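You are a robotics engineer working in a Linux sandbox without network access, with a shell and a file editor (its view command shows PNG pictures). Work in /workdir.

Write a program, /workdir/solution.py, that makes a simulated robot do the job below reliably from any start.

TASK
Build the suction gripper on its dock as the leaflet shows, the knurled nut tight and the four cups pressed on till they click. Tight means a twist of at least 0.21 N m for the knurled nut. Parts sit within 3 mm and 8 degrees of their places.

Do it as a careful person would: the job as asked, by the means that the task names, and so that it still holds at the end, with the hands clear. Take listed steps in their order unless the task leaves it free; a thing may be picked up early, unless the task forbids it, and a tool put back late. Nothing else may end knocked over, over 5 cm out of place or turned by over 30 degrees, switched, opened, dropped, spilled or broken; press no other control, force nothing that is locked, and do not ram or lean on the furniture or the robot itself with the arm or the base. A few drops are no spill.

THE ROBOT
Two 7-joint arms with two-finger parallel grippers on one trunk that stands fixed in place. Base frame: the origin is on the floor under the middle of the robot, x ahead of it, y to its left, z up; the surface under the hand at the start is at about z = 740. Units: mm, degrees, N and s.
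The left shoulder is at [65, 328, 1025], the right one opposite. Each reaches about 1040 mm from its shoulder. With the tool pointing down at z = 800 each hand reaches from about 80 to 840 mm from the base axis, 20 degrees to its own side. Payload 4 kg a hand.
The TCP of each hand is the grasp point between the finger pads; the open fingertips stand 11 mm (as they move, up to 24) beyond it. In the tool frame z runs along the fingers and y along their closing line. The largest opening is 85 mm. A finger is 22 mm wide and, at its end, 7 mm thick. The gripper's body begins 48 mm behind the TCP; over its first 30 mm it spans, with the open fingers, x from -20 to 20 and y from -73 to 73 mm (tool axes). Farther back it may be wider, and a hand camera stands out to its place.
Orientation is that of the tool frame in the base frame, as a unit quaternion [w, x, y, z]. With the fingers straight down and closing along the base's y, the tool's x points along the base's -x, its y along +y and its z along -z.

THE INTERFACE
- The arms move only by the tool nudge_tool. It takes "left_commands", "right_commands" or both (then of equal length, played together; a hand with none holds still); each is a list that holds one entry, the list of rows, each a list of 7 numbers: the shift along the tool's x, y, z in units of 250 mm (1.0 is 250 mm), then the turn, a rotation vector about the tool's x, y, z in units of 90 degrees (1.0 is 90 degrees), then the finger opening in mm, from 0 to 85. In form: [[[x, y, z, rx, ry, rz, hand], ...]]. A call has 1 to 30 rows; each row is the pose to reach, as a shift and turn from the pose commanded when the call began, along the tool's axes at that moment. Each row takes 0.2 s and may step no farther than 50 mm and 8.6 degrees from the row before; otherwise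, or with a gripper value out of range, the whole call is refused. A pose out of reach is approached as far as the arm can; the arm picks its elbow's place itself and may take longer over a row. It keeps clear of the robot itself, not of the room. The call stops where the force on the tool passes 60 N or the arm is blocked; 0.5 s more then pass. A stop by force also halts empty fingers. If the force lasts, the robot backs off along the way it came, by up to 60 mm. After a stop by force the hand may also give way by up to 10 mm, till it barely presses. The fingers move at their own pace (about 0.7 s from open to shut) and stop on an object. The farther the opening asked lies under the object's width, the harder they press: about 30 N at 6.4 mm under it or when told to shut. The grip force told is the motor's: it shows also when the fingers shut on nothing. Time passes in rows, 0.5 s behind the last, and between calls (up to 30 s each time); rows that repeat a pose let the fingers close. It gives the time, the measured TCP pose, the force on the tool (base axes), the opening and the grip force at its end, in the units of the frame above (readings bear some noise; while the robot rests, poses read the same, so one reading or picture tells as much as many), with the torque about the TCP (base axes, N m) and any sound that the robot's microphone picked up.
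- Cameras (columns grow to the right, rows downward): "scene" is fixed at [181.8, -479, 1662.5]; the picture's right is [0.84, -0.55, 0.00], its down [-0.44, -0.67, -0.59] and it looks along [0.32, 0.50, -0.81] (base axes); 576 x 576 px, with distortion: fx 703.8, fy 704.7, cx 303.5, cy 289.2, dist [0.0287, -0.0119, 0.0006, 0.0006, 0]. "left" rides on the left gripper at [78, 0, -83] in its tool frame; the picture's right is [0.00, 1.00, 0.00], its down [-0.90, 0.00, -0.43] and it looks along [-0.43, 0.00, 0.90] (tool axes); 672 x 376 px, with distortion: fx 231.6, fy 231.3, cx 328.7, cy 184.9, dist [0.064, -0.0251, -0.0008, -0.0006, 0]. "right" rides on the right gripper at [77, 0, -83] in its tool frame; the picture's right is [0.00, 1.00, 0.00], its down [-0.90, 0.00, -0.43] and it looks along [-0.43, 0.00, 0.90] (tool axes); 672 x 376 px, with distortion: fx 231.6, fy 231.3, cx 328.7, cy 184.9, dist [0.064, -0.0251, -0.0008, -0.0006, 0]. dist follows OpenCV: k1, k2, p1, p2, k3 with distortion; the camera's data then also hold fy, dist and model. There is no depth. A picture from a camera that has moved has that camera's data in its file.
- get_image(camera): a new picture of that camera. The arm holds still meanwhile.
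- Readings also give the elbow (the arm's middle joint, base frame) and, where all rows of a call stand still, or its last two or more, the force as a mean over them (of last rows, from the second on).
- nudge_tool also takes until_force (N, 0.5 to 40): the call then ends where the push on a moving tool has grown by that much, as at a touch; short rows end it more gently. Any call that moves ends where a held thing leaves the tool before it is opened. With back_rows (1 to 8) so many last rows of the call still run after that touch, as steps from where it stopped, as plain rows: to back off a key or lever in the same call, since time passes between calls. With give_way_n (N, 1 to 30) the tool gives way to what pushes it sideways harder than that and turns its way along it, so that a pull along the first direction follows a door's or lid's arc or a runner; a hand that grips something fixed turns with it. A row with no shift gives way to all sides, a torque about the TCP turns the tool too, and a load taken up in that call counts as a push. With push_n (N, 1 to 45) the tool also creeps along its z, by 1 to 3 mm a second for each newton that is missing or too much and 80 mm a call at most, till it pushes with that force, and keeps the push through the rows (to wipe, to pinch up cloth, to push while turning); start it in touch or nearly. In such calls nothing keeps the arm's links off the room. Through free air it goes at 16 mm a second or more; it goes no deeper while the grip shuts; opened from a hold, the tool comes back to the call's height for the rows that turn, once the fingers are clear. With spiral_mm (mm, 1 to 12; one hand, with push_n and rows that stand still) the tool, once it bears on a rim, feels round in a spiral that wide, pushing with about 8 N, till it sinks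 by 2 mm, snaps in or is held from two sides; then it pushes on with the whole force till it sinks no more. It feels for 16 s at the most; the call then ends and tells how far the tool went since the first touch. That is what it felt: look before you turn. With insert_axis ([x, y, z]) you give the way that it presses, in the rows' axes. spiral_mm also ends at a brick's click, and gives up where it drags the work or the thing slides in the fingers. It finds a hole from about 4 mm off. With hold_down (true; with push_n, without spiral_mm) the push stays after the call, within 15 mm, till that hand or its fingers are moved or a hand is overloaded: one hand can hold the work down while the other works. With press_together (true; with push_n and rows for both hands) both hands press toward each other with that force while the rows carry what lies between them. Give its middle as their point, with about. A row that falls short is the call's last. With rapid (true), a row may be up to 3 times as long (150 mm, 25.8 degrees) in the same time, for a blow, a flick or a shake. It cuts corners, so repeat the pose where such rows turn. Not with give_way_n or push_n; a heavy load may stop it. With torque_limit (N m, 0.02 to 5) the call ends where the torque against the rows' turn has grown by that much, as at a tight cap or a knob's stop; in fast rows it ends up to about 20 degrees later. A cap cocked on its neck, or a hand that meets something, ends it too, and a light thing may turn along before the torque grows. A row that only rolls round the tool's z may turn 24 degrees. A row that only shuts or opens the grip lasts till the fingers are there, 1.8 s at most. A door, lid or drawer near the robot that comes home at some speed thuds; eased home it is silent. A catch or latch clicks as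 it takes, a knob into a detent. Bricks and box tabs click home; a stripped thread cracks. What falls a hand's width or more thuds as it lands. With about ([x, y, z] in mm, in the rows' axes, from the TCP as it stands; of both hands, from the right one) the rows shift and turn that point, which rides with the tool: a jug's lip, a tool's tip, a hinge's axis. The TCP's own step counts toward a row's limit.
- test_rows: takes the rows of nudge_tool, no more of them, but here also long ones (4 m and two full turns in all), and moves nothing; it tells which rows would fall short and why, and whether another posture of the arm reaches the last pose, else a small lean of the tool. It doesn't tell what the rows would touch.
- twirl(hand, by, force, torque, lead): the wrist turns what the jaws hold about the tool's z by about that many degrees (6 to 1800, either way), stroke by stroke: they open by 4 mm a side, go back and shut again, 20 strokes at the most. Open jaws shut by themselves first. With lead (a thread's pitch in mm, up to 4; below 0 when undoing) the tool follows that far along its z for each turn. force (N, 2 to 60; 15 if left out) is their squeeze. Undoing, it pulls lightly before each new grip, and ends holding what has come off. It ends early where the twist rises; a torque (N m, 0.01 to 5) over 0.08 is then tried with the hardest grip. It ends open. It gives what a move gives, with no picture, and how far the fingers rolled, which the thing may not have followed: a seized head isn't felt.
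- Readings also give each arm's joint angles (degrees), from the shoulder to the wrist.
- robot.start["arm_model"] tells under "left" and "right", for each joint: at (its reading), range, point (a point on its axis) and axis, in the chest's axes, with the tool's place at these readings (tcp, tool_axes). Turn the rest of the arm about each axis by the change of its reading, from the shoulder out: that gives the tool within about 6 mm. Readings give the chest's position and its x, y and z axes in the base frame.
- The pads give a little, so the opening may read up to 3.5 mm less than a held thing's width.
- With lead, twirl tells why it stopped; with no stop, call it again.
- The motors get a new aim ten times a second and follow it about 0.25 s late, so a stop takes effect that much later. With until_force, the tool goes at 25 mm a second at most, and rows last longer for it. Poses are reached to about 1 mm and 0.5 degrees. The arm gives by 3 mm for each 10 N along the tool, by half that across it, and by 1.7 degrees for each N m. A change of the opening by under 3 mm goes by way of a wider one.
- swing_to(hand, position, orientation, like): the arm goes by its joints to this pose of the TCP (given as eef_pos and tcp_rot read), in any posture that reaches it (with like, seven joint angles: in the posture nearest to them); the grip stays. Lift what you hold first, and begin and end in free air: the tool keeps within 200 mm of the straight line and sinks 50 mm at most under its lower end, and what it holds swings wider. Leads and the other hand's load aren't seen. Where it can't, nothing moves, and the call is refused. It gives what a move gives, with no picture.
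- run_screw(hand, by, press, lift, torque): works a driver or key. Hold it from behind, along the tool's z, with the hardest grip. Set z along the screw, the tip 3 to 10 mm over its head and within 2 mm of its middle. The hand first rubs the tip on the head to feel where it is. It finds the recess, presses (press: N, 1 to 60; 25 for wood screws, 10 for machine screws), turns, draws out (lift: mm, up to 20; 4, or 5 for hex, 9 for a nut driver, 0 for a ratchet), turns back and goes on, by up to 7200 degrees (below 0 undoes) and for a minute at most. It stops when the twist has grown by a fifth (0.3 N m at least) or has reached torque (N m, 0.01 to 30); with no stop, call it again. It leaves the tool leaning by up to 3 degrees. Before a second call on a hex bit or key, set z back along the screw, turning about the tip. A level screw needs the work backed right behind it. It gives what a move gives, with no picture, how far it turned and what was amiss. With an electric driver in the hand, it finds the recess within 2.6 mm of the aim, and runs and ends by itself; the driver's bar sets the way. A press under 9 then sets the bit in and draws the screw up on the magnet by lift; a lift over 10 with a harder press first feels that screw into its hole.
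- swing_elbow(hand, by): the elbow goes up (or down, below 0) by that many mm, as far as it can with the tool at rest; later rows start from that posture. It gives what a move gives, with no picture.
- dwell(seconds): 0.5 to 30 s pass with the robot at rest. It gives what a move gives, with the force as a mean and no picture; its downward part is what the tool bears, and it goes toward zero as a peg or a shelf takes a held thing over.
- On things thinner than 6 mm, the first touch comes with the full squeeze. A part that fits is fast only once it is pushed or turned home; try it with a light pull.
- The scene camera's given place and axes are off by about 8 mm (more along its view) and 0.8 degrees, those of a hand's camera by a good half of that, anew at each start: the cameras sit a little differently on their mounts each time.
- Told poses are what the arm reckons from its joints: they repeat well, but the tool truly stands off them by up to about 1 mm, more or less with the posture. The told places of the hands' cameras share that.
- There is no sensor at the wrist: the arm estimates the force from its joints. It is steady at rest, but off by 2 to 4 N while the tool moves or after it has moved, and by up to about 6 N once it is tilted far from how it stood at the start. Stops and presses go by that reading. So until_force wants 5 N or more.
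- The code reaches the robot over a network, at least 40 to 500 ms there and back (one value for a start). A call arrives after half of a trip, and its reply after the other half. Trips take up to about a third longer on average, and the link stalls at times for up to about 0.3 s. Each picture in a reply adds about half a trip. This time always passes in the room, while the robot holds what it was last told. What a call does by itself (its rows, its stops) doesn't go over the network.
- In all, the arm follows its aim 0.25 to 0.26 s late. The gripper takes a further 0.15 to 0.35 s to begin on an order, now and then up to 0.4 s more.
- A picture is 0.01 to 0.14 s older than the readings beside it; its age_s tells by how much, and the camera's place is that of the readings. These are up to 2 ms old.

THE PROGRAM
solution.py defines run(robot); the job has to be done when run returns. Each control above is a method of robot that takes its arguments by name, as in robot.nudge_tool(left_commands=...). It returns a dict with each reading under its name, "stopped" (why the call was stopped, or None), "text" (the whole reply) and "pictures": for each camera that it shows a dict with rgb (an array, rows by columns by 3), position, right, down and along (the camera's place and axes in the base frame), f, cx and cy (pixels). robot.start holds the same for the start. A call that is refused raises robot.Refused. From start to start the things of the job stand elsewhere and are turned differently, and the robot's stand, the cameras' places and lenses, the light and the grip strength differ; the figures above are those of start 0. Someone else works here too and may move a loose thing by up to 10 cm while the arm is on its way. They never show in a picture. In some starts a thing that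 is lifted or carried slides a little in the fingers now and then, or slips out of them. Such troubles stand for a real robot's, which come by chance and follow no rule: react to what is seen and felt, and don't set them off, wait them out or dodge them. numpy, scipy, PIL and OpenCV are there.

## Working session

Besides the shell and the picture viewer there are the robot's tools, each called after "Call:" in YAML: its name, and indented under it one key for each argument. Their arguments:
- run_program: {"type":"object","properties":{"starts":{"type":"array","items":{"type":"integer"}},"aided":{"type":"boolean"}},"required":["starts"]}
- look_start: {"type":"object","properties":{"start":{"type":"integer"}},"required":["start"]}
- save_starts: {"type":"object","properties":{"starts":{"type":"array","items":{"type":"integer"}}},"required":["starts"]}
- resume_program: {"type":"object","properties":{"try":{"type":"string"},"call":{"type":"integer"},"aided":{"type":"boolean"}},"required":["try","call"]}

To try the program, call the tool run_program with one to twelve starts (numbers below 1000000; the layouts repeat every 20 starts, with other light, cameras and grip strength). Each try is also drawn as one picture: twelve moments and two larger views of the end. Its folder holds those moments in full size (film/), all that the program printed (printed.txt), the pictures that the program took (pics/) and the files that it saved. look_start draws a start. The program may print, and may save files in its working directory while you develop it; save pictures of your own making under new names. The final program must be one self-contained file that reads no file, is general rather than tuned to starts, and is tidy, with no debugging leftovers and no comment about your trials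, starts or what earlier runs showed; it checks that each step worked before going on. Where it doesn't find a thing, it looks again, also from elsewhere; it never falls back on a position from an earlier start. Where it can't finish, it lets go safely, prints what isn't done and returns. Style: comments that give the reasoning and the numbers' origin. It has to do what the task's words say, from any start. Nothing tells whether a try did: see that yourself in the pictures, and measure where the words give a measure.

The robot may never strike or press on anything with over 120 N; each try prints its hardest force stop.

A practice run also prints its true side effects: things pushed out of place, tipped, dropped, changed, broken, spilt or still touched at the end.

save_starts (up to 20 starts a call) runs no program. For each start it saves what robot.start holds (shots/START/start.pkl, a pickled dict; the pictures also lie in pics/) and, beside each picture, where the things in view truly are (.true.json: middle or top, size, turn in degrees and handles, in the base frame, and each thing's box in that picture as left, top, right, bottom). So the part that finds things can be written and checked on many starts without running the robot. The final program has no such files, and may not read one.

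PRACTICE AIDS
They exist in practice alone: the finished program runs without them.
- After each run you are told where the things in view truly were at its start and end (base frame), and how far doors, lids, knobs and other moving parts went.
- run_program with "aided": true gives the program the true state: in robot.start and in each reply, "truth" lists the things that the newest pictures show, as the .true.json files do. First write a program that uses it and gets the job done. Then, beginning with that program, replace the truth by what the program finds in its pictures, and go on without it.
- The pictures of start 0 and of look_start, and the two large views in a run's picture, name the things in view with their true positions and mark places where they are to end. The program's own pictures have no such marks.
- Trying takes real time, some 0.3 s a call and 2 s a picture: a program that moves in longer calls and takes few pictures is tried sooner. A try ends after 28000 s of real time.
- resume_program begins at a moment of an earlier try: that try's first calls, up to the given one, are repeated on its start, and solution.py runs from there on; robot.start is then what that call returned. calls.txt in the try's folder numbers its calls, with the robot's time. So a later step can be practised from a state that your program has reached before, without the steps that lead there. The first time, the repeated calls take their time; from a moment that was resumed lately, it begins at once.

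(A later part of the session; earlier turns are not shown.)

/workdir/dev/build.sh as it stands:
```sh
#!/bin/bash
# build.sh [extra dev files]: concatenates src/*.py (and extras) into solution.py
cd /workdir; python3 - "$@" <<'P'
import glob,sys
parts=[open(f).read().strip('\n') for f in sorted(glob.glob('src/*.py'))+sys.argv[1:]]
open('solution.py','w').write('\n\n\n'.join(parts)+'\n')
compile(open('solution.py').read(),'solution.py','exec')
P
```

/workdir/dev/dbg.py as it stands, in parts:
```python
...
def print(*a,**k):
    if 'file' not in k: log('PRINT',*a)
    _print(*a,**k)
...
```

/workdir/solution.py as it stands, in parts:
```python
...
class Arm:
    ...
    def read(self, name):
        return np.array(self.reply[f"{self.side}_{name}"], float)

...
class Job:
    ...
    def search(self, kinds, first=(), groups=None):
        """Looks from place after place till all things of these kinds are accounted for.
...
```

Call:
run_program:
  starts: [253,13,33,53,73,93,113,16,36,56]
  aided: true

```text
start 253: the program ran to its end; ended at 512 s after 208 calls; force stops 0; side effects: none; picture: runs/033_start253/film.png
truly, at the start (base frame, mm): marker sleeve middle [681.0, -42.0, 763.0], turned -107.0 degrees; bumper ring middle [446.0, 102.0, 749.0], turned -35.0 degrees; manifold middle [719.0, 363.0, 756.0], turned -170.0 degrees; stem retainer middle [637.0, 103.0, 749.0], turned -143.0 degrees; bronze filter middle [733.0, -405.0, 748.0], turned 91.0 degrees; cup stem middle [606.0, -496.0, 765.0], turned -96.0 degrees; bronze filter middle [501.0, -72.0, 749.0], turned 33.0 degrees; cup stem middle [476.0, 11.0, 765.0], turned 13.0 degrees; bronze filter middle [479.0, -432.0, 749.0], turned 2.0 degrees; cup stem middle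 [487.0, -239.0, 765.0], turned 30.0 degrees; bronze filter middle [634.0, -461.0, 748.0], turned -180.0 degrees; cup stem middle [464.0, -386.0, 765.0], turned 72.0 degrees; knurled nut middle [404.0, -11.0, 747.0], turned 24.0 degrees; suction cup middle [641.0, -210.0, 772.0], turned -113.0 degrees; suction cup middle [556.0, -139.0, 758.0], turned 58.0 degrees; suction cup middle [749.0, -249.0, 758.0], turned 169.0 degrees
truly, at the end (base frame, mm): marker sleeve middle [587.0, -50.0, 785.0], turned -111.0 degrees; bumper ring middle [587.0, -50.0, 817.0], turned -37.0 degrees; manifold middle [587.0, -50.0, 844.0], turned -180.0 degrees; stem retainer middle [637.0, 103.0, 749.0], turned -143.0 degrees; cup stem middle [606.0, -496.0, 765.0], turned -96.0 degrees; bronze filter middle [639.0, -51.0, 841.0], turned 73.0 degrees; cup stem middle [476.0, 11.0, 765.0], turned 13.0 degrees; cup stem middle [487.0, -239.0, 765.0], turned 30.0 degrees; cup stem middle [464.0, -386.0, 765.0], turned 72.0 degrees; knurled nut middle [404.0, -11.0, 747.0], turned 24.0 degrees; suction cup middle [641.0, -210.0, 772.0], turned -113.0 degrees; suction cup middle [426.0, 148.0, 758.0], turned 68.0 degrees; suction cup middle [749.0, -249.0, 758.0], turned 169.0 degrees; suction cup middle [600.0, -276.0, 772.0], turned -65.0 degrees; parts board middle [622.0, -305.0, 751.0], turned -90.0 degrees
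Trying again: the filter slipped out of the fingers.
Stopped: filters done.
Not done: 4 x stem, 1 x retainer, 1 x nut, 4 x cup

start 13: the program ran to its end; ended at 487 s after 204 calls; force stops 0; side effects: none; picture: runs/033_start13/film.png
truly, at the start (base frame, mm): marker sleeve middle [681.0, -42.0, 763.0], turned -107.0 degrees; bumper ring middle [446.0, 102.0, 749.0], turned -35.0 degrees; manifold middle [719.0, 363.0, 756.0], turned -170.0 degrees; stem retainer middle [637.0, 103.0, 749.0], turned -143.0 degrees; bronze filter middle [733.0, -405.0, 748.0], turned 91.0 degrees; cup stem middle [606.0, -496.0, 765.0], turned -96.0 degrees; bronze filter middle [501.0, -72.0, 749.0], turned 33.0 degrees; cup stem middle [476.0, 11.0, 765.0], turned 13.0 degrees; bronze filter middle [479.0, -432.0, 749.0], turned 2.0 degrees; cup stem middle [487.0, -239.0, 765.0], turned 30.0 degrees; bronze filter middle [634.0, -461.0, 748.0], turned -180.0 degrees; cup stem middle [464.0, -386.0, 765.0], turned 72.0 degrees; knurled nut middle [404.0, -11.0, 747.0], turned 24.0 degrees; suction cup middle [641.0, -210.0, 772.0], turned -113.0 degrees; suction cup middle [556.0, -139.0, 758.0], turned 58.0 degrees; suction cup middle [749.0, -249.0, 758.0], turned 169.0 degrees
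truly, at the end (base frame, mm): marker sleeve middle [587.0, -50.0, 785.0], turned -108.0 degrees; bumper ring middle [587.0, -49.0, 817.0], turned -36.0 degrees; manifold middle [588.0, -50.0, 844.0], turned -180.0 degrees; stem retainer middle [637.0, 103.0, 749.0], turned -143.0 degrees; cup stem middle [606.0, -496.0, 765.0], turned -96.0 degrees; bronze filter middle [640.0, -50.0, 841.0], turned 47.0 degrees; cup stem middle [476.0, 11.0, 765.0], turned 13.0 degrees; cup stem middle [487.0, -239.0, 765.0], turned 30.0 degrees; cup stem middle [464.0, -386.0, 765.0], turned 72.0 degrees; knurled nut middle [404.0, -11.0, 747.0], turned 24.0 degrees; suction cup middle [641.0, -210.0, 772.0], turned -113.0 degrees; suction cup middle [424.0, 149.0, 758.0], turned 68.0 degrees; suction cup middle [600.0, -276.0, 772.0], turned -65.0 degrees; parts board middle [622.0, -305.0, 751.0], turned -90.0 degrees
Stopped: filters done.
Not done: 4 x stem, 1 x retainer, 1 x nut, 4 x cup

start 33: the program ran to its end; ended at 532 s after 201 calls; force stops 0; side effects: none; picture: runs/033_start33/film.png
truly, at the start (base frame, mm): marker sleeve middle [681.0, -42.0, 763.0], turned -107.0 degrees; bumper ring middle [446.0, 102.0, 749.0], turned -35.0 degrees; manifold middle [719.0, 363.0, 756.0], turned -170.0 degrees; stem retainer middle [637.0, 103.0, 749.0], turned -143.0 degrees; bronze filter middle [733.0, -405.0, 748.0], turned 91.0 degrees; cup stem middle [606.0, -496.0, 765.0], turned -96.0 degrees; bronze filter middle [501.0, -72.0, 749.0], turned 33.0 degrees; cup stem middle [476.0, 11.0, 765.0], turned 13.0 degrees; bronze filter middle [479.0, -432.0, 749.0], turned 2.0 degrees; cup stem middle [487.0, -239.0, 765.0], turned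 30.0 degrees; bronze filter middle [634.0, -461.0, 748.0], turned -180.0 degrees; cup stem middle [464.0, -386.0, 765.0], turned 72.0 degrees; knurled nut middle [404.0, -11.0, 747.0], turned 24.0 degrees; suction cup middle [641.0, -210.0, 772.0], turned -113.0 degrees; suction cup middle [556.0, -139.0, 758.0], turned 58.0 degrees; suction cup middle [749.0, -249.0, 758.0], turned 169.0 degrees
truly, at the end (base frame, mm): marker sleeve middle [587.0, -50.0, 785.0], turned -102.0 degrees; bumper ring middle [587.0, -49.0, 817.0], turned -36.0 degrees; manifold middle [587.0, -50.0, 844.0], turned 180.0 degrees; stem retainer middle [637.0, 103.0, 749.0], turned -143.0 degrees; cup stem middle [606.0, -496.0, 765.0], turned -96.0 degrees; bronze filter middle [639.0, -50.0, 841.0], turned 60.0 degrees; cup stem middle [476.0, 11.0, 765.0], turned 13.0 degrees; cup stem middle [487.0, -239.0, 765.0], turned 30.0 degrees; cup stem middle [464.0, -386.0, 765.0], turned 72.0 degrees; knurled nut middle [404.0, -11.0, 747.0], turned 24.0 degrees; suction cup middle [641.0, -210.0, 772.0], turned -113.0 degrees; suction cup middle [424.0, 147.0, 758.0], turned 69.0 degrees; suction cup middle [749.0, -249.0, 758.0], turned 169.0 degrees; suction cup middle [600.0, -276.0, 772.0], turned -65.0 degrees; parts board middle [622.0, -305.0, 751.0], turned -90.0 degrees
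Stopped: filters done.
Not done: 4 x stem, 1 x retainer, 1 x nut, 4 x cup

start 53: the program ran to its end; ended at 529 s after 200 calls; force stops 0; side effects: none; picture: runs/033_start53/film.png
truly, at the start (base frame, mm): marker sleeve middle [681.0, -42.0, 763.0], turned -107.0 degrees; bumper ring middle [446.0, 102.0, 749.0], turned -35.0 degrees; manifold middle [719.0, 363.0, 756.0], turned -170.0 degrees; stem retainer middle [637.0, 103.0, 749.0], turned -143.0 degrees; bronze filter middle [733.0, -405.0, 748.0], turned 91.0 degrees; cup stem middle [606.0, -496.0, 765.0], turned -96.0 degrees; bronze filter middle [501.0, -72.0, 749.0], turned 33.0 degrees; cup stem middle [476.0, 11.0, 765.0], turned 13.0 degrees; bronze filter middle [479.0, -432.0, 749.0], turned 2.0 degrees; cup stem middle [487.0, -239.0, 765.0], turned 30.0 degrees; bronze filter middle [634.0, -461.0, 748.0], turned -180.0 degrees; cup stem middle [464.0, -386.0, 765.0], turned 72.0 degrees; knurled nut middle [404.0, -11.0, 747.0], turned 24.0 degrees; suction cup middle [641.0, -210.0, 772.0], turned -113.0 degrees; suction cup middle [556.0, -139.0, 758.0], turned 58.0 degrees; suction cup middle [749.0, -249.0, 758.0], turned 169.0 degrees
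truly, at the end (base frame, mm): marker sleeve middle [588.0, -49.0, 785.0], turned -109.0 degrees; bumper ring middle [587.0, -50.0, 817.0], turned -34.0 degrees; manifold middle [588.0, -50.0, 844.0], turned 180.0 degrees; stem retainer middle [637.0, 103.0, 749.0], turned -143.0 degrees; cup stem middle [606.0, -496.0, 765.0], turned -96.0 degrees; bronze filter middle [588.0, 3.0, 841.0], turned 102.0 degrees; cup stem middle [476.0, 11.0, 765.0], turned 13.0 degrees; cup stem middle [487.0, -239.0, 765.0], turned 30.0 degrees; cup stem middle [464.0, -386.0, 765.0], turned 72.0 degrees; knurled nut middle [404.0, -11.0, 747.0], turned 24.0 degrees; suction cup middle [641.0, -210.0, 772.0], turned -113.0 degrees; suction cup middle [425.0, 149.0, 758.0], turned 58.0 degrees; suction cup middle [749.0, -249.0, 758.0], turned 169.0 degrees; suction cup middle [600.0, -276.0, 772.0], turned -65.0 degrees; parts board middle [622.0, -305.0, 751.0], turned -90.0 degrees
Stopped: filters done.
Not done: 4 x stem, 1 x retainer, 1 x nut, 4 x cup

start 73: the program ran to its end; ended at 475 s after 203 calls; force stops 0; side effects: none; picture: runs/033_start73/film.png
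truly, at the start (base frame, mm): marker sleeve middle [681.0, -42.0, 763.0], turned -107.0 degrees; bumper ring middle [446.0, 102.0, 749.0], turned -35.0 degrees; manifold middle [719.0, 363.0, 756.0], turned -170.0 degrees; stem retainer middle [637.0, 103.0, 749.0], turned -143.0 degrees; bronze filter middle [733.0, -405.0, 748.0], turned 91.0 degrees; cup stem middle [606.0, -496.0, 765.0], turned -96.0 degrees; bronze filter middle [501.0, -72.0, 749.0], turned 33.0 degrees; cup stem middle [476.0, 11.0, 765.0], turned 13.0 degrees; bronze filter middle [479.0, -432.0, 749.0], turned 2.0 degrees; cup stem middle [487.0, -239.0, 765.0], turned 30.0 degrees; bronze filter middle [634.0, -461.0, 748.0], turned -180.0 degrees; cup stem middle [464.0, -386.0, 765.0], turned 72.0 degrees; knurled nut middle [404.0, -11.0, 747.0], turned 24.0 degrees; suction cup middle [641.0, -210.0, 772.0], turned -113.0 degrees; suction cup middle [556.0, -139.0, 758.0], turned 58.0 degrees; suction cup middle [749.0, -249.0, 758.0], turned 169.0 degrees
truly, at the end (base frame, mm): marker sleeve middle [587.0, -49.0, 785.0], turned -108.0 degrees; bumper ring middle [587.0, -50.0, 817.0], turned -36.0 degrees; manifold middle [587.0, -50.0, 844.0], turned -180.0 degrees; stem retainer middle [637.0, 103.0, 749.0], turned -143.0 degrees; cup stem middle [606.0, -496.0, 765.0], turned -96.0 degrees; bronze filter middle [639.0, -50.0, 841.0], turned 72.0 degrees; cup stem middle [476.0, 11.0, 765.0], turned 13.0 degrees; cup stem middle [487.0, -239.0, 765.0], turned 30.0 degrees; cup stem middle [464.0, -386.0, 765.0], turned 72.0 degrees; knurled nut middle [404.0, -11.0, 747.0], turned 24.0 degrees; suction cup middle [641.0, -210.0, 772.0], turned -113.0 degrees; suction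 cup middle [424.0, 150.0, 758.0], turned 69.0 degrees; suction cup middle [749.0, -249.0, 758.0], turned 169.0 degrees; suction cup middle [600.0, -276.0, 772.0], turned -65.0 degrees; parts board middle [622.0, -305.0, 751.0], turned -90.0 degrees
Stopped: filters done.
Not done: 4 x stem, 1 x retainer, 1 x nut, 4 x cup

start 93: the program ran to its end; ended at 533 s after 218 calls; force stops 0; side effects: none; picture: runs/033_start93/film.png
truly, at the start (base frame, mm): marker sleeve middle [681.0, -42.0, 763.0], turned -107.0 degrees; bumper ring middle [446.0, 102.0, 749.0], turned -35.0 degrees; manifold middle [719.0, 363.0, 756.0], turned -170.0 degrees; stem retainer middle [637.0, 103.0, 749.0], turned -143.0 degrees; bronze filter middle [733.0, -405.0, 748.0], turned 91.0 degrees; cup stem middle [606.0, -496.0, 765.0], turned -96.0 degrees; bronze filter middle [501.0, -72.0, 749.0], turned 33.0 degrees; cup stem middle [476.0, 11.0, 765.0], turned 13.0 degrees; bronze filter middle [479.0, -432.0, 749.0], turned 2.0 degrees; cup stem middle [487.0, -239.0, 765.0], turned 30.0 degrees; bronze filter middle [634.0, -461.0, 748.0], turned -180.0 degrees; cup stem middle [464.0, -386.0, 765.0], turned 72.0 degrees; knurled nut middle [404.0, -11.0, 747.0], turned 24.0 degrees; suction cup middle [641.0, -210.0, 772.0], turned -113.0 degrees; suction cup middle [556.0, -139.0, 758.0], turned 58.0 degrees; suction cup middle [749.0, -249.0, 758.0], turned 169.0 degrees
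truly, at the end (base frame, mm): marker sleeve middle [587.0, -50.0, 785.0], turned -107.0 degrees; bumper ring middle [587.0, -50.0, 817.0], turned -40.0 degrees; manifold middle [587.0, -50.0, 844.0], turned -180.0 degrees; stem retainer middle [637.0, 103.0, 749.0], turned -143.0 degrees; cup stem middle [606.0, -496.0, 765.0], turned -96.0 degrees; bronze filter middle [639.0, -49.0, 841.0], turned 76.0 degrees; cup stem middle [476.0, 11.0, 765.0], turned 13.0 degrees; cup stem middle [487.0, -239.0, 765.0], turned 30.0 degrees; cup stem middle [464.0, -386.0, 765.0], turned 72.0 degrees; knurled nut middle [404.0, -11.0, 747.0], turned 24.0 degrees; suction cup middle [641.0, -210.0, 772.0], turned -113.0 degrees; suction cup middle [424.0, 150.0, 758.0], turned 69.0 degrees; suction cup middle [749.0, -249.0, 758.0], turned 169.0 degrees; suction cup middle [600.0, -276.0, 772.0], turned -65.0 degrees; parts board middle [622.0, -305.0, 751.0], turned -90.0 degrees
Stopped: filters done.
Not done: 4 x stem, 1 x retainer, 1 x nut, 4 x cup

start 113: the program ran to its end; ended at 534 s after 218 calls; force stops 0; side effects: none; picture: runs/033_start113/film.png
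truly, at the start (base frame, mm): marker sleeve middle [680.0, -42.0, 763.0], turned -107.0 degrees; bumper ring middle [446.0, 101.0, 749.0], turned -35.0 degrees; manifold middle [720.0, 362.0, 756.0], turned -170.0 degrees; stem retainer middle [637.0, 102.0, 749.0], turned -143.0 degrees; bronze filter middle [733.0, -405.0, 748.0], turned 91.0 degrees; cup stem middle [606.0, -496.0, 765.0], turned -96.0 degrees; bronze filter middle [501.0, -72.0, 749.0], turned 33.0 degrees; cup stem middle [476.0, 11.0, 765.0], turned 13.0 degrees; bronze filter middle [479.0, -432.0, 749.0], turned 2.0 degrees; cup stem middle [487.0, -239.0, 765.0], turned 30.0 degrees; bronze filter middle [634.0, -461.0, 748.0], turned -180.0 degrees; cup stem middle [464.0, -386.0, 765.0], turned 72.0 degrees; knurled nut middle [404.0, -12.0, 747.0], turned 24.0 degrees; suction cup middle [641.0, -210.0, 772.0], turned -113.0 degrees; suction cup middle [556.0, -139.0, 758.0], turned 58.0 degrees; suction cup middle [749.0, -249.0, 758.0], turned 169.0 degrees
truly, at the end (base frame, mm): marker sleeve middle [588.0, -50.0, 785.0], turned -109.0 degrees; bumper ring middle [587.0, -50.0, 817.0], turned -35.0 degrees; manifold middle [587.0, -50.0, 844.0], turned 180.0 degrees; stem retainer middle [637.0, 102.0, 749.0], turned -143.0 degrees; cup stem middle [606.0, -496.0, 765.0], turned -96.0 degrees; bronze filter middle [640.0, -50.0, 841.0], turned 74.0 degrees; cup stem middle [476.0, 11.0, 765.0], turned 13.0 degrees; cup stem middle [487.0, -239.0, 765.0], turned 30.0 degrees; cup stem middle [464.0, -386.0, 765.0], turned 72.0 degrees; knurled nut middle [404.0, -12.0, 747.0], turned 24.0 degrees; suction cup middle [641.0, -210.0, 772.0], turned -113.0 degrees; suction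 cup middle [425.0, 150.0, 758.0], turned 58.0 degrees; suction cup middle [749.0, -249.0, 758.0], turned 169.0 degrees; suction cup middle [600.0, -276.0, 772.0], turned -65.0 degrees; parts board middle [622.0, -305.0, 751.0], turned -90.0 degrees
Stopped: filters done.
Not done: 4 x stem, 1 x retainer, 1 x nut, 4 x cup

start 16: the program ran to its end; ended at 479 s after 176 calls; force stops 0; side effects: none; picture: runs/033_start16/film.png
truly, at the start (base frame, mm): marker sleeve middle [668.0, 44.0, 763.0], turned 166.0 degrees; bumper ring middle [370.0, 364.0, 749.0], turned -155.0 degrees; manifold middle [630.0, 459.0, 756.0], turned 58.0 degrees; stem retainer middle [539.0, 269.0, 749.0], turned 176.0 degrees; bronze filter middle [640.0, -36.0, 749.0], turned -83.0 degrees; cup stem middle [378.0, 61.0, 765.0], turned -39.0 degrees; bronze filter middle [455.0, 26.0, 749.0], turned -180.0 degrees; cup stem middle [343.0, -157.0, 765.0], turned 163.0 degrees; bronze filter middle [415.0, 156.0, 749.0], turned 176.0 degrees; cup stem middle [315.0, -306.0, 765.0], turned -10.0 degrees; bronze filter middle [396.0, -234.0, 748.0], turned -31.0 degrees; cup stem middle [555.0, 50.0, 765.0], turned 17.0 degrees; knurled nut middle [287.0, -2.0, 747.0], turned 55.0 degrees; suction cup middle [234.0, 4.0, 758.0], turned -61.0 degrees; suction cup middle [646.0, -298.0, 758.0], turned 151.0 degrees; suction cup middle [506.0, -90.0, 772.0], turned -170.0 degrees
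truly, at the end (base frame, mm): marker sleeve middle [487.0, 100.0, 785.0], turned 162.0 degrees; bumper ring middle [487.0, 100.0, 817.0], turned -155.0 degrees; manifold middle [487.0, 101.0, 844.0], turned 89.0 degrees; stem retainer middle [539.0, 269.0, 749.0], turned 176.0 degrees; bronze filter middle [435.0, 101.0, 841.0], turned -81.0 degrees; cup stem middle [378.0, 61.0, 765.0], turned -39.0 degrees; bronze filter middle [488.0, 152.0, 841.0], turned -152.0 degrees; cup stem middle [343.0, -157.0, 765.0], turned 163.0 degrees; bronze filter middle [539.0, 100.0, 841.0], turned 180.0 degrees; cup stem middle [315.0, -306.0, 765.0], turned -10.0 degrees; bronze filter middle [487.0, 48.0, 841.0], turned 68.0 degrees; cup stem middle [555.0, 50.0, 765.0], turned 17.0 degrees; knurled nut middle [287.0, -2.0, 747.0], turned 55.0 degrees; suction cup middle [234.0, 4.0, 758.0], turned -61.0 degrees; suction cup middle [646.0, -298.0, 758.0], turned 151.0 degrees; suction cup middle [506.0, -90.0, 772.0], turned -170.0 degrees
Stopped: filters done.
Not done: 4 x stem, 1 x retainer, 1 x nut, 4 x cup

start 36: the program ran to its end; ended at 440 s after 185 calls; force stops 0; side effects: none; picture: runs/033_start36/film.png
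truly, at the start (base frame, mm): marker sleeve middle [668.0, 44.0, 763.0], turned 166.0 degrees; bumper ring middle [370.0, 364.0, 749.0], turned -155.0 degrees; manifold middle [630.0, 459.0, 756.0], turned 58.0 degrees; stem retainer middle [539.0, 269.0, 749.0], turned 176.0 degrees; bronze filter middle [640.0, -36.0, 749.0], turned -83.0 degrees; cup stem middle [378.0, 61.0, 765.0], turned -39.0 degrees; bronze filter middle [455.0, 26.0, 749.0], turned -180.0 degrees; cup stem middle [343.0, -157.0, 765.0], turned 163.0 degrees; bronze filter middle [415.0, 156.0, 749.0], turned 176.0 degrees; cup stem middle [315.0, -306.0, 765.0], turned -10.0 degrees; bronze filter middle [396.0, -234.0, 748.0], turned -31.0 degrees; cup stem middle [555.0, 50.0, 765.0], turned 17.0 degrees; knurled nut middle [287.0, -2.0, 747.0], turned 55.0 degrees; suction cup middle [234.0, 4.0, 758.0], turned -61.0 degrees; suction cup middle [646.0, -298.0, 758.0], turned 151.0 degrees; suction cup middle [506.0, -90.0, 772.0], turned -170.0 degrees
truly, at the end (base frame, mm): marker sleeve middle [486.0, 100.0, 785.0], turned 163.0 degrees; bumper ring middle [487.0, 101.0, 817.0], turned -155.0 degrees; manifold middle [487.0, 101.0, 844.0], turned 90.0 degrees; stem retainer middle [539.0, 269.0, 749.0], turned 176.0 degrees; bronze filter middle [435.0, 100.0, 841.0], turned -80.0 degrees; cup stem middle [378.0, 61.0, 765.0], turned -39.0 degrees; bronze filter middle [539.0, 100.0, 841.0], turned -146.0 degrees; cup stem middle [343.0, -157.0, 765.0], turned 163.0 degrees; bronze filter middle [487.0, 153.0, 841.0], turned -151.0 degrees; cup stem middle [315.0, -306.0, 765.0], turned -10.0 degrees; bronze filter middle [487.0, 48.0, 841.0], turned 68.0 degrees; cup stem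 middle [555.0, 50.0, 765.0], turned 17.0 degrees; knurled nut middle [287.0, -2.0, 747.0], turned 55.0 degrees; suction cup middle [234.0, 4.0, 758.0], turned -61.0 degrees; suction cup middle [646.0, -298.0, 758.0], turned 151.0 degrees; suction cup middle [506.0, -90.0, 772.0], turned -170.0 degrees
Trying again: the filter is not in the fingers as planned.
Stopped: filters done.
Not done: 4 x stem, 1 x retainer, 1 x nut, 4 x cup

start 56: the program ran to its end; ended at 445 s after 192 calls; force stops 0; side effects: none; picture: runs/033_start56/film.png
truly, at the start (base frame, mm): marker sleeve middle [668.0, 44.0, 763.0], turned 166.0 degrees; bumper ring middle [370.0, 364.0, 749.0], turned -155.0 degrees; manifold middle [630.0, 459.0, 756.0], turned 58.0 degrees; stem retainer middle [540.0, 268.0, 749.0], turned 176.0 degrees; bronze filter middle [640.0, -36.0, 749.0], turned -83.0 degrees; cup stem middle [378.0, 61.0, 765.0], turned -39.0 degrees; bronze filter middle [455.0, 26.0, 749.0], turned -180.0 degrees; cup stem middle [342.0, -157.0, 765.0], turned 163.0 degrees; bronze filter middle [415.0, 156.0, 749.0], turned 176.0 degrees; cup stem middle [315.0, -306.0, 765.0], turned -10.0 degrees; bronze filter middle [396.0, -234.0, 748.0], turned -31.0 degrees; cup stem middle [555.0, 50.0, 765.0], turned 17.0 degrees; knurled nut middle [287.0, -2.0, 747.0], turned 55.0 degrees; suction cup middle [234.0, 3.0, 758.0], turned -61.0 degrees; suction cup middle [646.0, -298.0, 758.0], turned 151.0 degrees; suction cup middle [506.0, -90.0, 772.0], turned -170.0 degrees
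truly, at the end (base frame, mm): marker sleeve middle [487.0, 99.0, 785.0], turned 159.0 degrees; bumper ring middle [487.0, 100.0, 817.0], turned -154.0 degrees; manifold middle [487.0, 100.0, 844.0], turned 90.0 degrees; stem retainer middle [540.0, 268.0, 749.0], turned 176.0 degrees; bronze filter middle [435.0, 100.0, 841.0], turned -80.0 degrees; cup stem middle [378.0, 61.0, 765.0], turned -39.0 degrees; bronze filter middle [488.0, 152.0, 841.0], turned -155.0 degrees; cup stem middle [342.0, -157.0, 765.0], turned 163.0 degrees; bronze filter middle [540.0, 100.0, 841.0], turned -174.0 degrees; cup stem middle [315.0, -306.0, 765.0], turned -10.0 degrees; bronze filter middle [487.0, 47.0, 841.0], turned 70.0 degrees; cup stem middle [555.0, 50.0, 765.0], turned 17.0 degrees; knurled nut middle [287.0, -2.0, 747.0], turned 55.0 degrees; suction cup middle [234.0, 3.0, 758.0], turned -61.0 degrees; suction cup middle [646.0, -298.0, 758.0], turned 151.0 degrees; suction cup middle [506.0, -90.0, 772.0], turned -170.0 degrees
Trying again: the ring is not in the fingers as planned.
Stopped: filters done.
Not done: 4 x stem, 1 x retainer, 1 x nut, 4 x cup
```

```bash
cd /workdir; dev/build.sh; md5sum solution.py; cd runs; python3 - <<'EOF'
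import re,glob
for f in sorted(glob.glob('033_*/log.txt')):
    L=open(f).read().split('\n'); plan=None; n=0; after=False
    for i,l in enumerate(L):
        m=re.search(r'PLAN (.) (\w+) .* t(\d+) c(\S+) y(\S+) l(-?\d+)',l.split('->')[0])
        if m: plan=m; n+=1; after=False
        elif after and (' now filter' in l or 'in hand' in l or 'FELT' in l): print('            ',re.sub(r'\[[^]]*\] (\d\.\d\d)',r'\1',l[12:].strip())[:130])
        elif 'in hand' in l or 'PRINT' in l:
            if plan and abs(int(plan[6]))>30 and plan[2]=='filter': after=True; print(f[4:12],plan[1],plan[2],'t',plan[3],'yaw',plan[5],'lean',plan[6],'plans',n,'|',re.sub(r'\[[^]]*\] (\d\.\d\d)',r'\1',l[l.index('in hand') if 'in hand' in l else 0:])[:120])
            plan=None; n=0
EOF
```

```text
9ec6440ca4afee5fe971571c336a0308  solution.py
start113 r filter t 90 yaw -159 lean -39 plans 2 | in hand 0.7 0.53 0.56 TRUE [477.0, -527.0, 748.0] tilt 90 err [-1.3 -2.  -0.2]
             in hand 1.6 0.65 0.72 TRUE [425.0, -524.0, 790.0] tilt 179 err [ 0.  -0.8  1.8]
start113 r filter t 90 yaw 22 lean -39 plans 3 | in hand 0.9 0.51 0.53 TRUE [407.0, -532.0, 748.0] tilt 90 err [-0.2 -0.1 -0.2]
             in hand 0.8 0.70 0.76 TRUE [475.0, -525.0, 790.0] tilt 0 err [-1.3 -0.5  1.3]
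             now filter [ 475.6 -527.3  749. ] tilt 0.0 yaw 60.0 m1.57 moved 2.1 TRUE [477.0, -527.0, 749.0] tilt 0 err [-1.4 -0.3  0. ]
start113 r filter t 90 yaw 88 lean -39 plans 2 | in hand 0.8 0.27 0.27 TRUE [634.0, -461.0, 748.0] tilt 90 err [-0.5 -0.2 -0.1]
             in hand 1.1 0.71 0.76 TRUE [476.0, -525.0, 790.0] tilt 178 err [-1.5 -1.1  1.5]
             now filter [ 474.9 -525.8  749. ] tilt 0.0 yaw 0.0 m1.56 moved 0.3 TRUE [476.0, -525.0, 749.0] tilt 180 err [-1.1 -0.8  0. ]
start13/ r filter t 90 yaw -161 lean -39 plans 2 | in hand 0.6 0.60 0.68 TRUE [474.0, -526.0, 748.0] tilt 90 err [-1.3  2.1 -0.5]
             in hand 0.7 0.70 0.73 TRUE [426.0, -502.0, 790.0] tilt 179 err [-0.5  1.4  0.5]
start13/ r filter t 90 yaw -91 lean 39 plans 3 | in hand 0.6 0.40 0.39 TRUE [634.0, -461.0, 748.0] tilt 90 err [-0.7  1.3 -0.1]
             in hand 1.0 0.76 0.72 TRUE [476.0, -525.0, 790.0] tilt 179 err [-0.9  0.5 -0.6]
             now filter [ 474.8 -525.2  749. ] tilt 0.0 yaw -100.0 m1.64 moved 0.8 TRUE [476.0, -525.0, 749.0] tilt 180 err [-1.2 -0.2  0. ]
start16/ l filter t 90 yaw -123 lean 39 plans 2 | in hand 0.8 0.33 0.34 TRUE [396.0, -234.0, 748.0] tilt 89 err [-1.9  1.3 -0.1]
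             in hand 0.8 0.67 0.63 TRUE [527.0, 450.0, 789.0] tilt 2 err [-3.1  0.2 -1.7]
             now filter [523.1 449.9 749. ] tilt 0.0 yaw -120.2 m1.50 moved 2.1 TRUE [527.0, 451.0, 749.0] tilt 0 err [-3.9 -1.1  0. ]
start253 r filter t 90 yaw -161 lean -39 plans 2 | in hand 1.2 0.51 0.50 TRUE [473.0, -526.0, 748.0] tilt 90 err [-2.  -2.  -1.2]
             in hand 1.3 0.75 0.69 TRUE [425.0, -498.0, 793.0] tilt 180 err [ 0.3 -2.   0.6]
start253 r filter t 90 yaw 91 lean -39 plans 2 | in hand 0.4 0.26 0.18 TRUE [635.0, -461.0, 748.0] tilt 90 err [-1.9  2.  -1. ]
             in hand 0.3 0.76 0.70 TRUE [476.0, -525.0, 791.0] tilt 179 err [-1.  -0.1  1.3]
             now filter [ 472.2 -524.6  749. ] tilt 0.0 yaw 0.0 m1.56 moved 2.8 TRUE [473.0, -524.0, 749.0] tilt 180 err [-0.8 -0.6  0. ]
start33/ r filter t 90 yaw -159 lean -39 plans 2 | in hand 0.7 0.55 0.57 TRUE [474.0, -525.0, 748.0] tilt 90 err [-0.8  0.3 -1.4]
             in hand 0.8 0.62 0.65 TRUE [424.0, -526.0, 791.0] tilt 180 err [1.  0.4 0.2]
start33/ r filter t 90 yaw -88 lean 39 plans 2 | in hand 0.5 0.41 0.42 TRUE [634.0, -461.0, 748.0] tilt 90 err [ 0.5  0.7 -0.1]
             in hand 0.5 0.71 0.70 TRUE [475.0, -527.0, 792.0] tilt 179 err [-0.5  1.  -1.6]
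             now filter [ 473.6 -528.9  749. ] tilt 0.0 yaw 0.0 m1.60 moved 3.9 TRUE [475.0, -526.0, 749.0] tilt 180 err [-1.4 -2.9  0. ]
start36/ l filter t 90 yaw -121 lean 39 plans 2 | in hand 0.5 0.30 0.31 TRUE [396.0, -234.0, 748.0] tilt 90 err [ 1.6 -1.1 -0.1]
             in hand 0.6 0.57 0.55 TRUE [525.0, 451.0, 794.0] tilt 0 err [ 1.  -1.8 -1. ]
             now filter [527.7 448.4 749. ] tilt 0.0 yaw -120.2 m1.51 moved 2.9 TRUE [527.0, 451.0, 749.0] tilt 0 err [ 0.7 -2.6  0. ]
start53/ r filter t 90 yaw -161 lean -39 plans 2 | in hand 0.8 0.48 0.49 TRUE [474.0, -525.0, 748.0] tilt 90 err [-1.  -1.9 -0.7]
             in hand 0.8 0.72 0.72 TRUE [425.0, -524.0, 792.0] tilt 179 err [ 0.3 -1.1 -0.1]
start53/ r filter t 90 yaw 91 lean -39 plans 2 | in hand 0.4 0.27 0.22 TRUE [635.0, -461.0, 748.0] tilt 90 err [-1.4  1.3 -0.7]
             in hand 0.5 0.74 0.73 TRUE [476.0, -525.0, 790.0] tilt 179 err [-0.7 -0.   1.5]
             now filter [ 474.  -523.7  749. ] tilt 0.0 yaw 80.1 m1.52 moved 1.7 TRUE [475.0, -524.0, 749.0] tilt 180 err [-1.   0.3  0. ]
start56/ l filter t 90 yaw -121 lean 39 plans 2 | in hand 0.4 0.37 0.37 TRUE [396.0, -234.0, 748.0] tilt 90 err [ 0.1  1.6 -0. ]
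             in hand 0.2 0.69 0.69 TRUE [525.0, 447.0, 791.0] tilt 0 err [-0.5  2.  -0.5]
             now filter [524.3 449.4 749. ] tilt 0.0 yaw -120.1 m1.55 moved 0.6 TRUE [525.0, 448.0, 749.0] tilt 0 err [-0.7  1.4  0. ]
start73/ r filter t 90 yaw -159 lean -39 plans 2 | in hand 0.8 0.53 0.53 TRUE [474.0, -526.0, 748.0] tilt 90 err [ 0.9 -1.2 -0.2]
             in hand 0.8 0.61 0.62 TRUE [424.0, -524.0, 790.0] tilt 179 err [ 1.7 -0.4 -0.4]
start73/ r filter t 90 yaw -89 lean 39 plans 2 | in hand 1.2 0.22 0.25 TRUE [634.0, -461.0, 748.0] tilt 90 err [ 1.1  0.3 -0.1]
             in hand 1.3 0.63 0.33 TRUE [475.0, -525.0, 793.0] tilt 179 err [ 0.8 -1.1 -0.5]
             now filter [ 474.9 -523.3  749. ] tilt 0.0 yaw 0.0 m1.54 moved 1.1 TRUE [474.0, -522.0, 749.0] tilt 180 err [ 0.9 -1.3  0. ]
start93/ r filter t 90 yaw -160 lean -39 plans 2 | in hand 1.2 0.53 0.51 TRUE [475.0, -524.0, 748.0] tilt 90 err [ 1.8 -1.9 -0. ]
             in hand 1.2 0.60 0.60 TRUE [425.0, -523.0, 790.0] tilt 180 err [ 1.6 -1.3 -0.8]
start93/ r filter t 90 yaw -90 lean 39 plans 4 | in hand 0.3 0.22 0.23 TRUE [634.0, -461.0, 748.0] tilt 90 err [ 2.2 -0.7 -0.1]
             in hand 0.2 0.60 0.61 TRUE [474.0, -524.0, 791.0] tilt 179 err [ 1.  -2.1  0.9]
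             now filter [ 474.5 -526.2  749. ] tilt 0.0 yaw 0.0 m1.56 moved 0.3 TRUE [473.0, -524.0, 749.0] tilt 180 err [ 1.5 -2.2  0. ]
```

```bash
cd /workdir; md5sum solution.py; python3 dev/lint.py; wc solution.py; ls runs | tail -5
```

```text
9ec6440ca4afee5fe971571c336a0308  solution.py
unused def run
unused arg edges eye
unused arg visible_edges eye
unused arg visible_edges step
  2142  13820 112040 solution.py
033_start36
033_start53
033_start56
033_start73
033_start93
```

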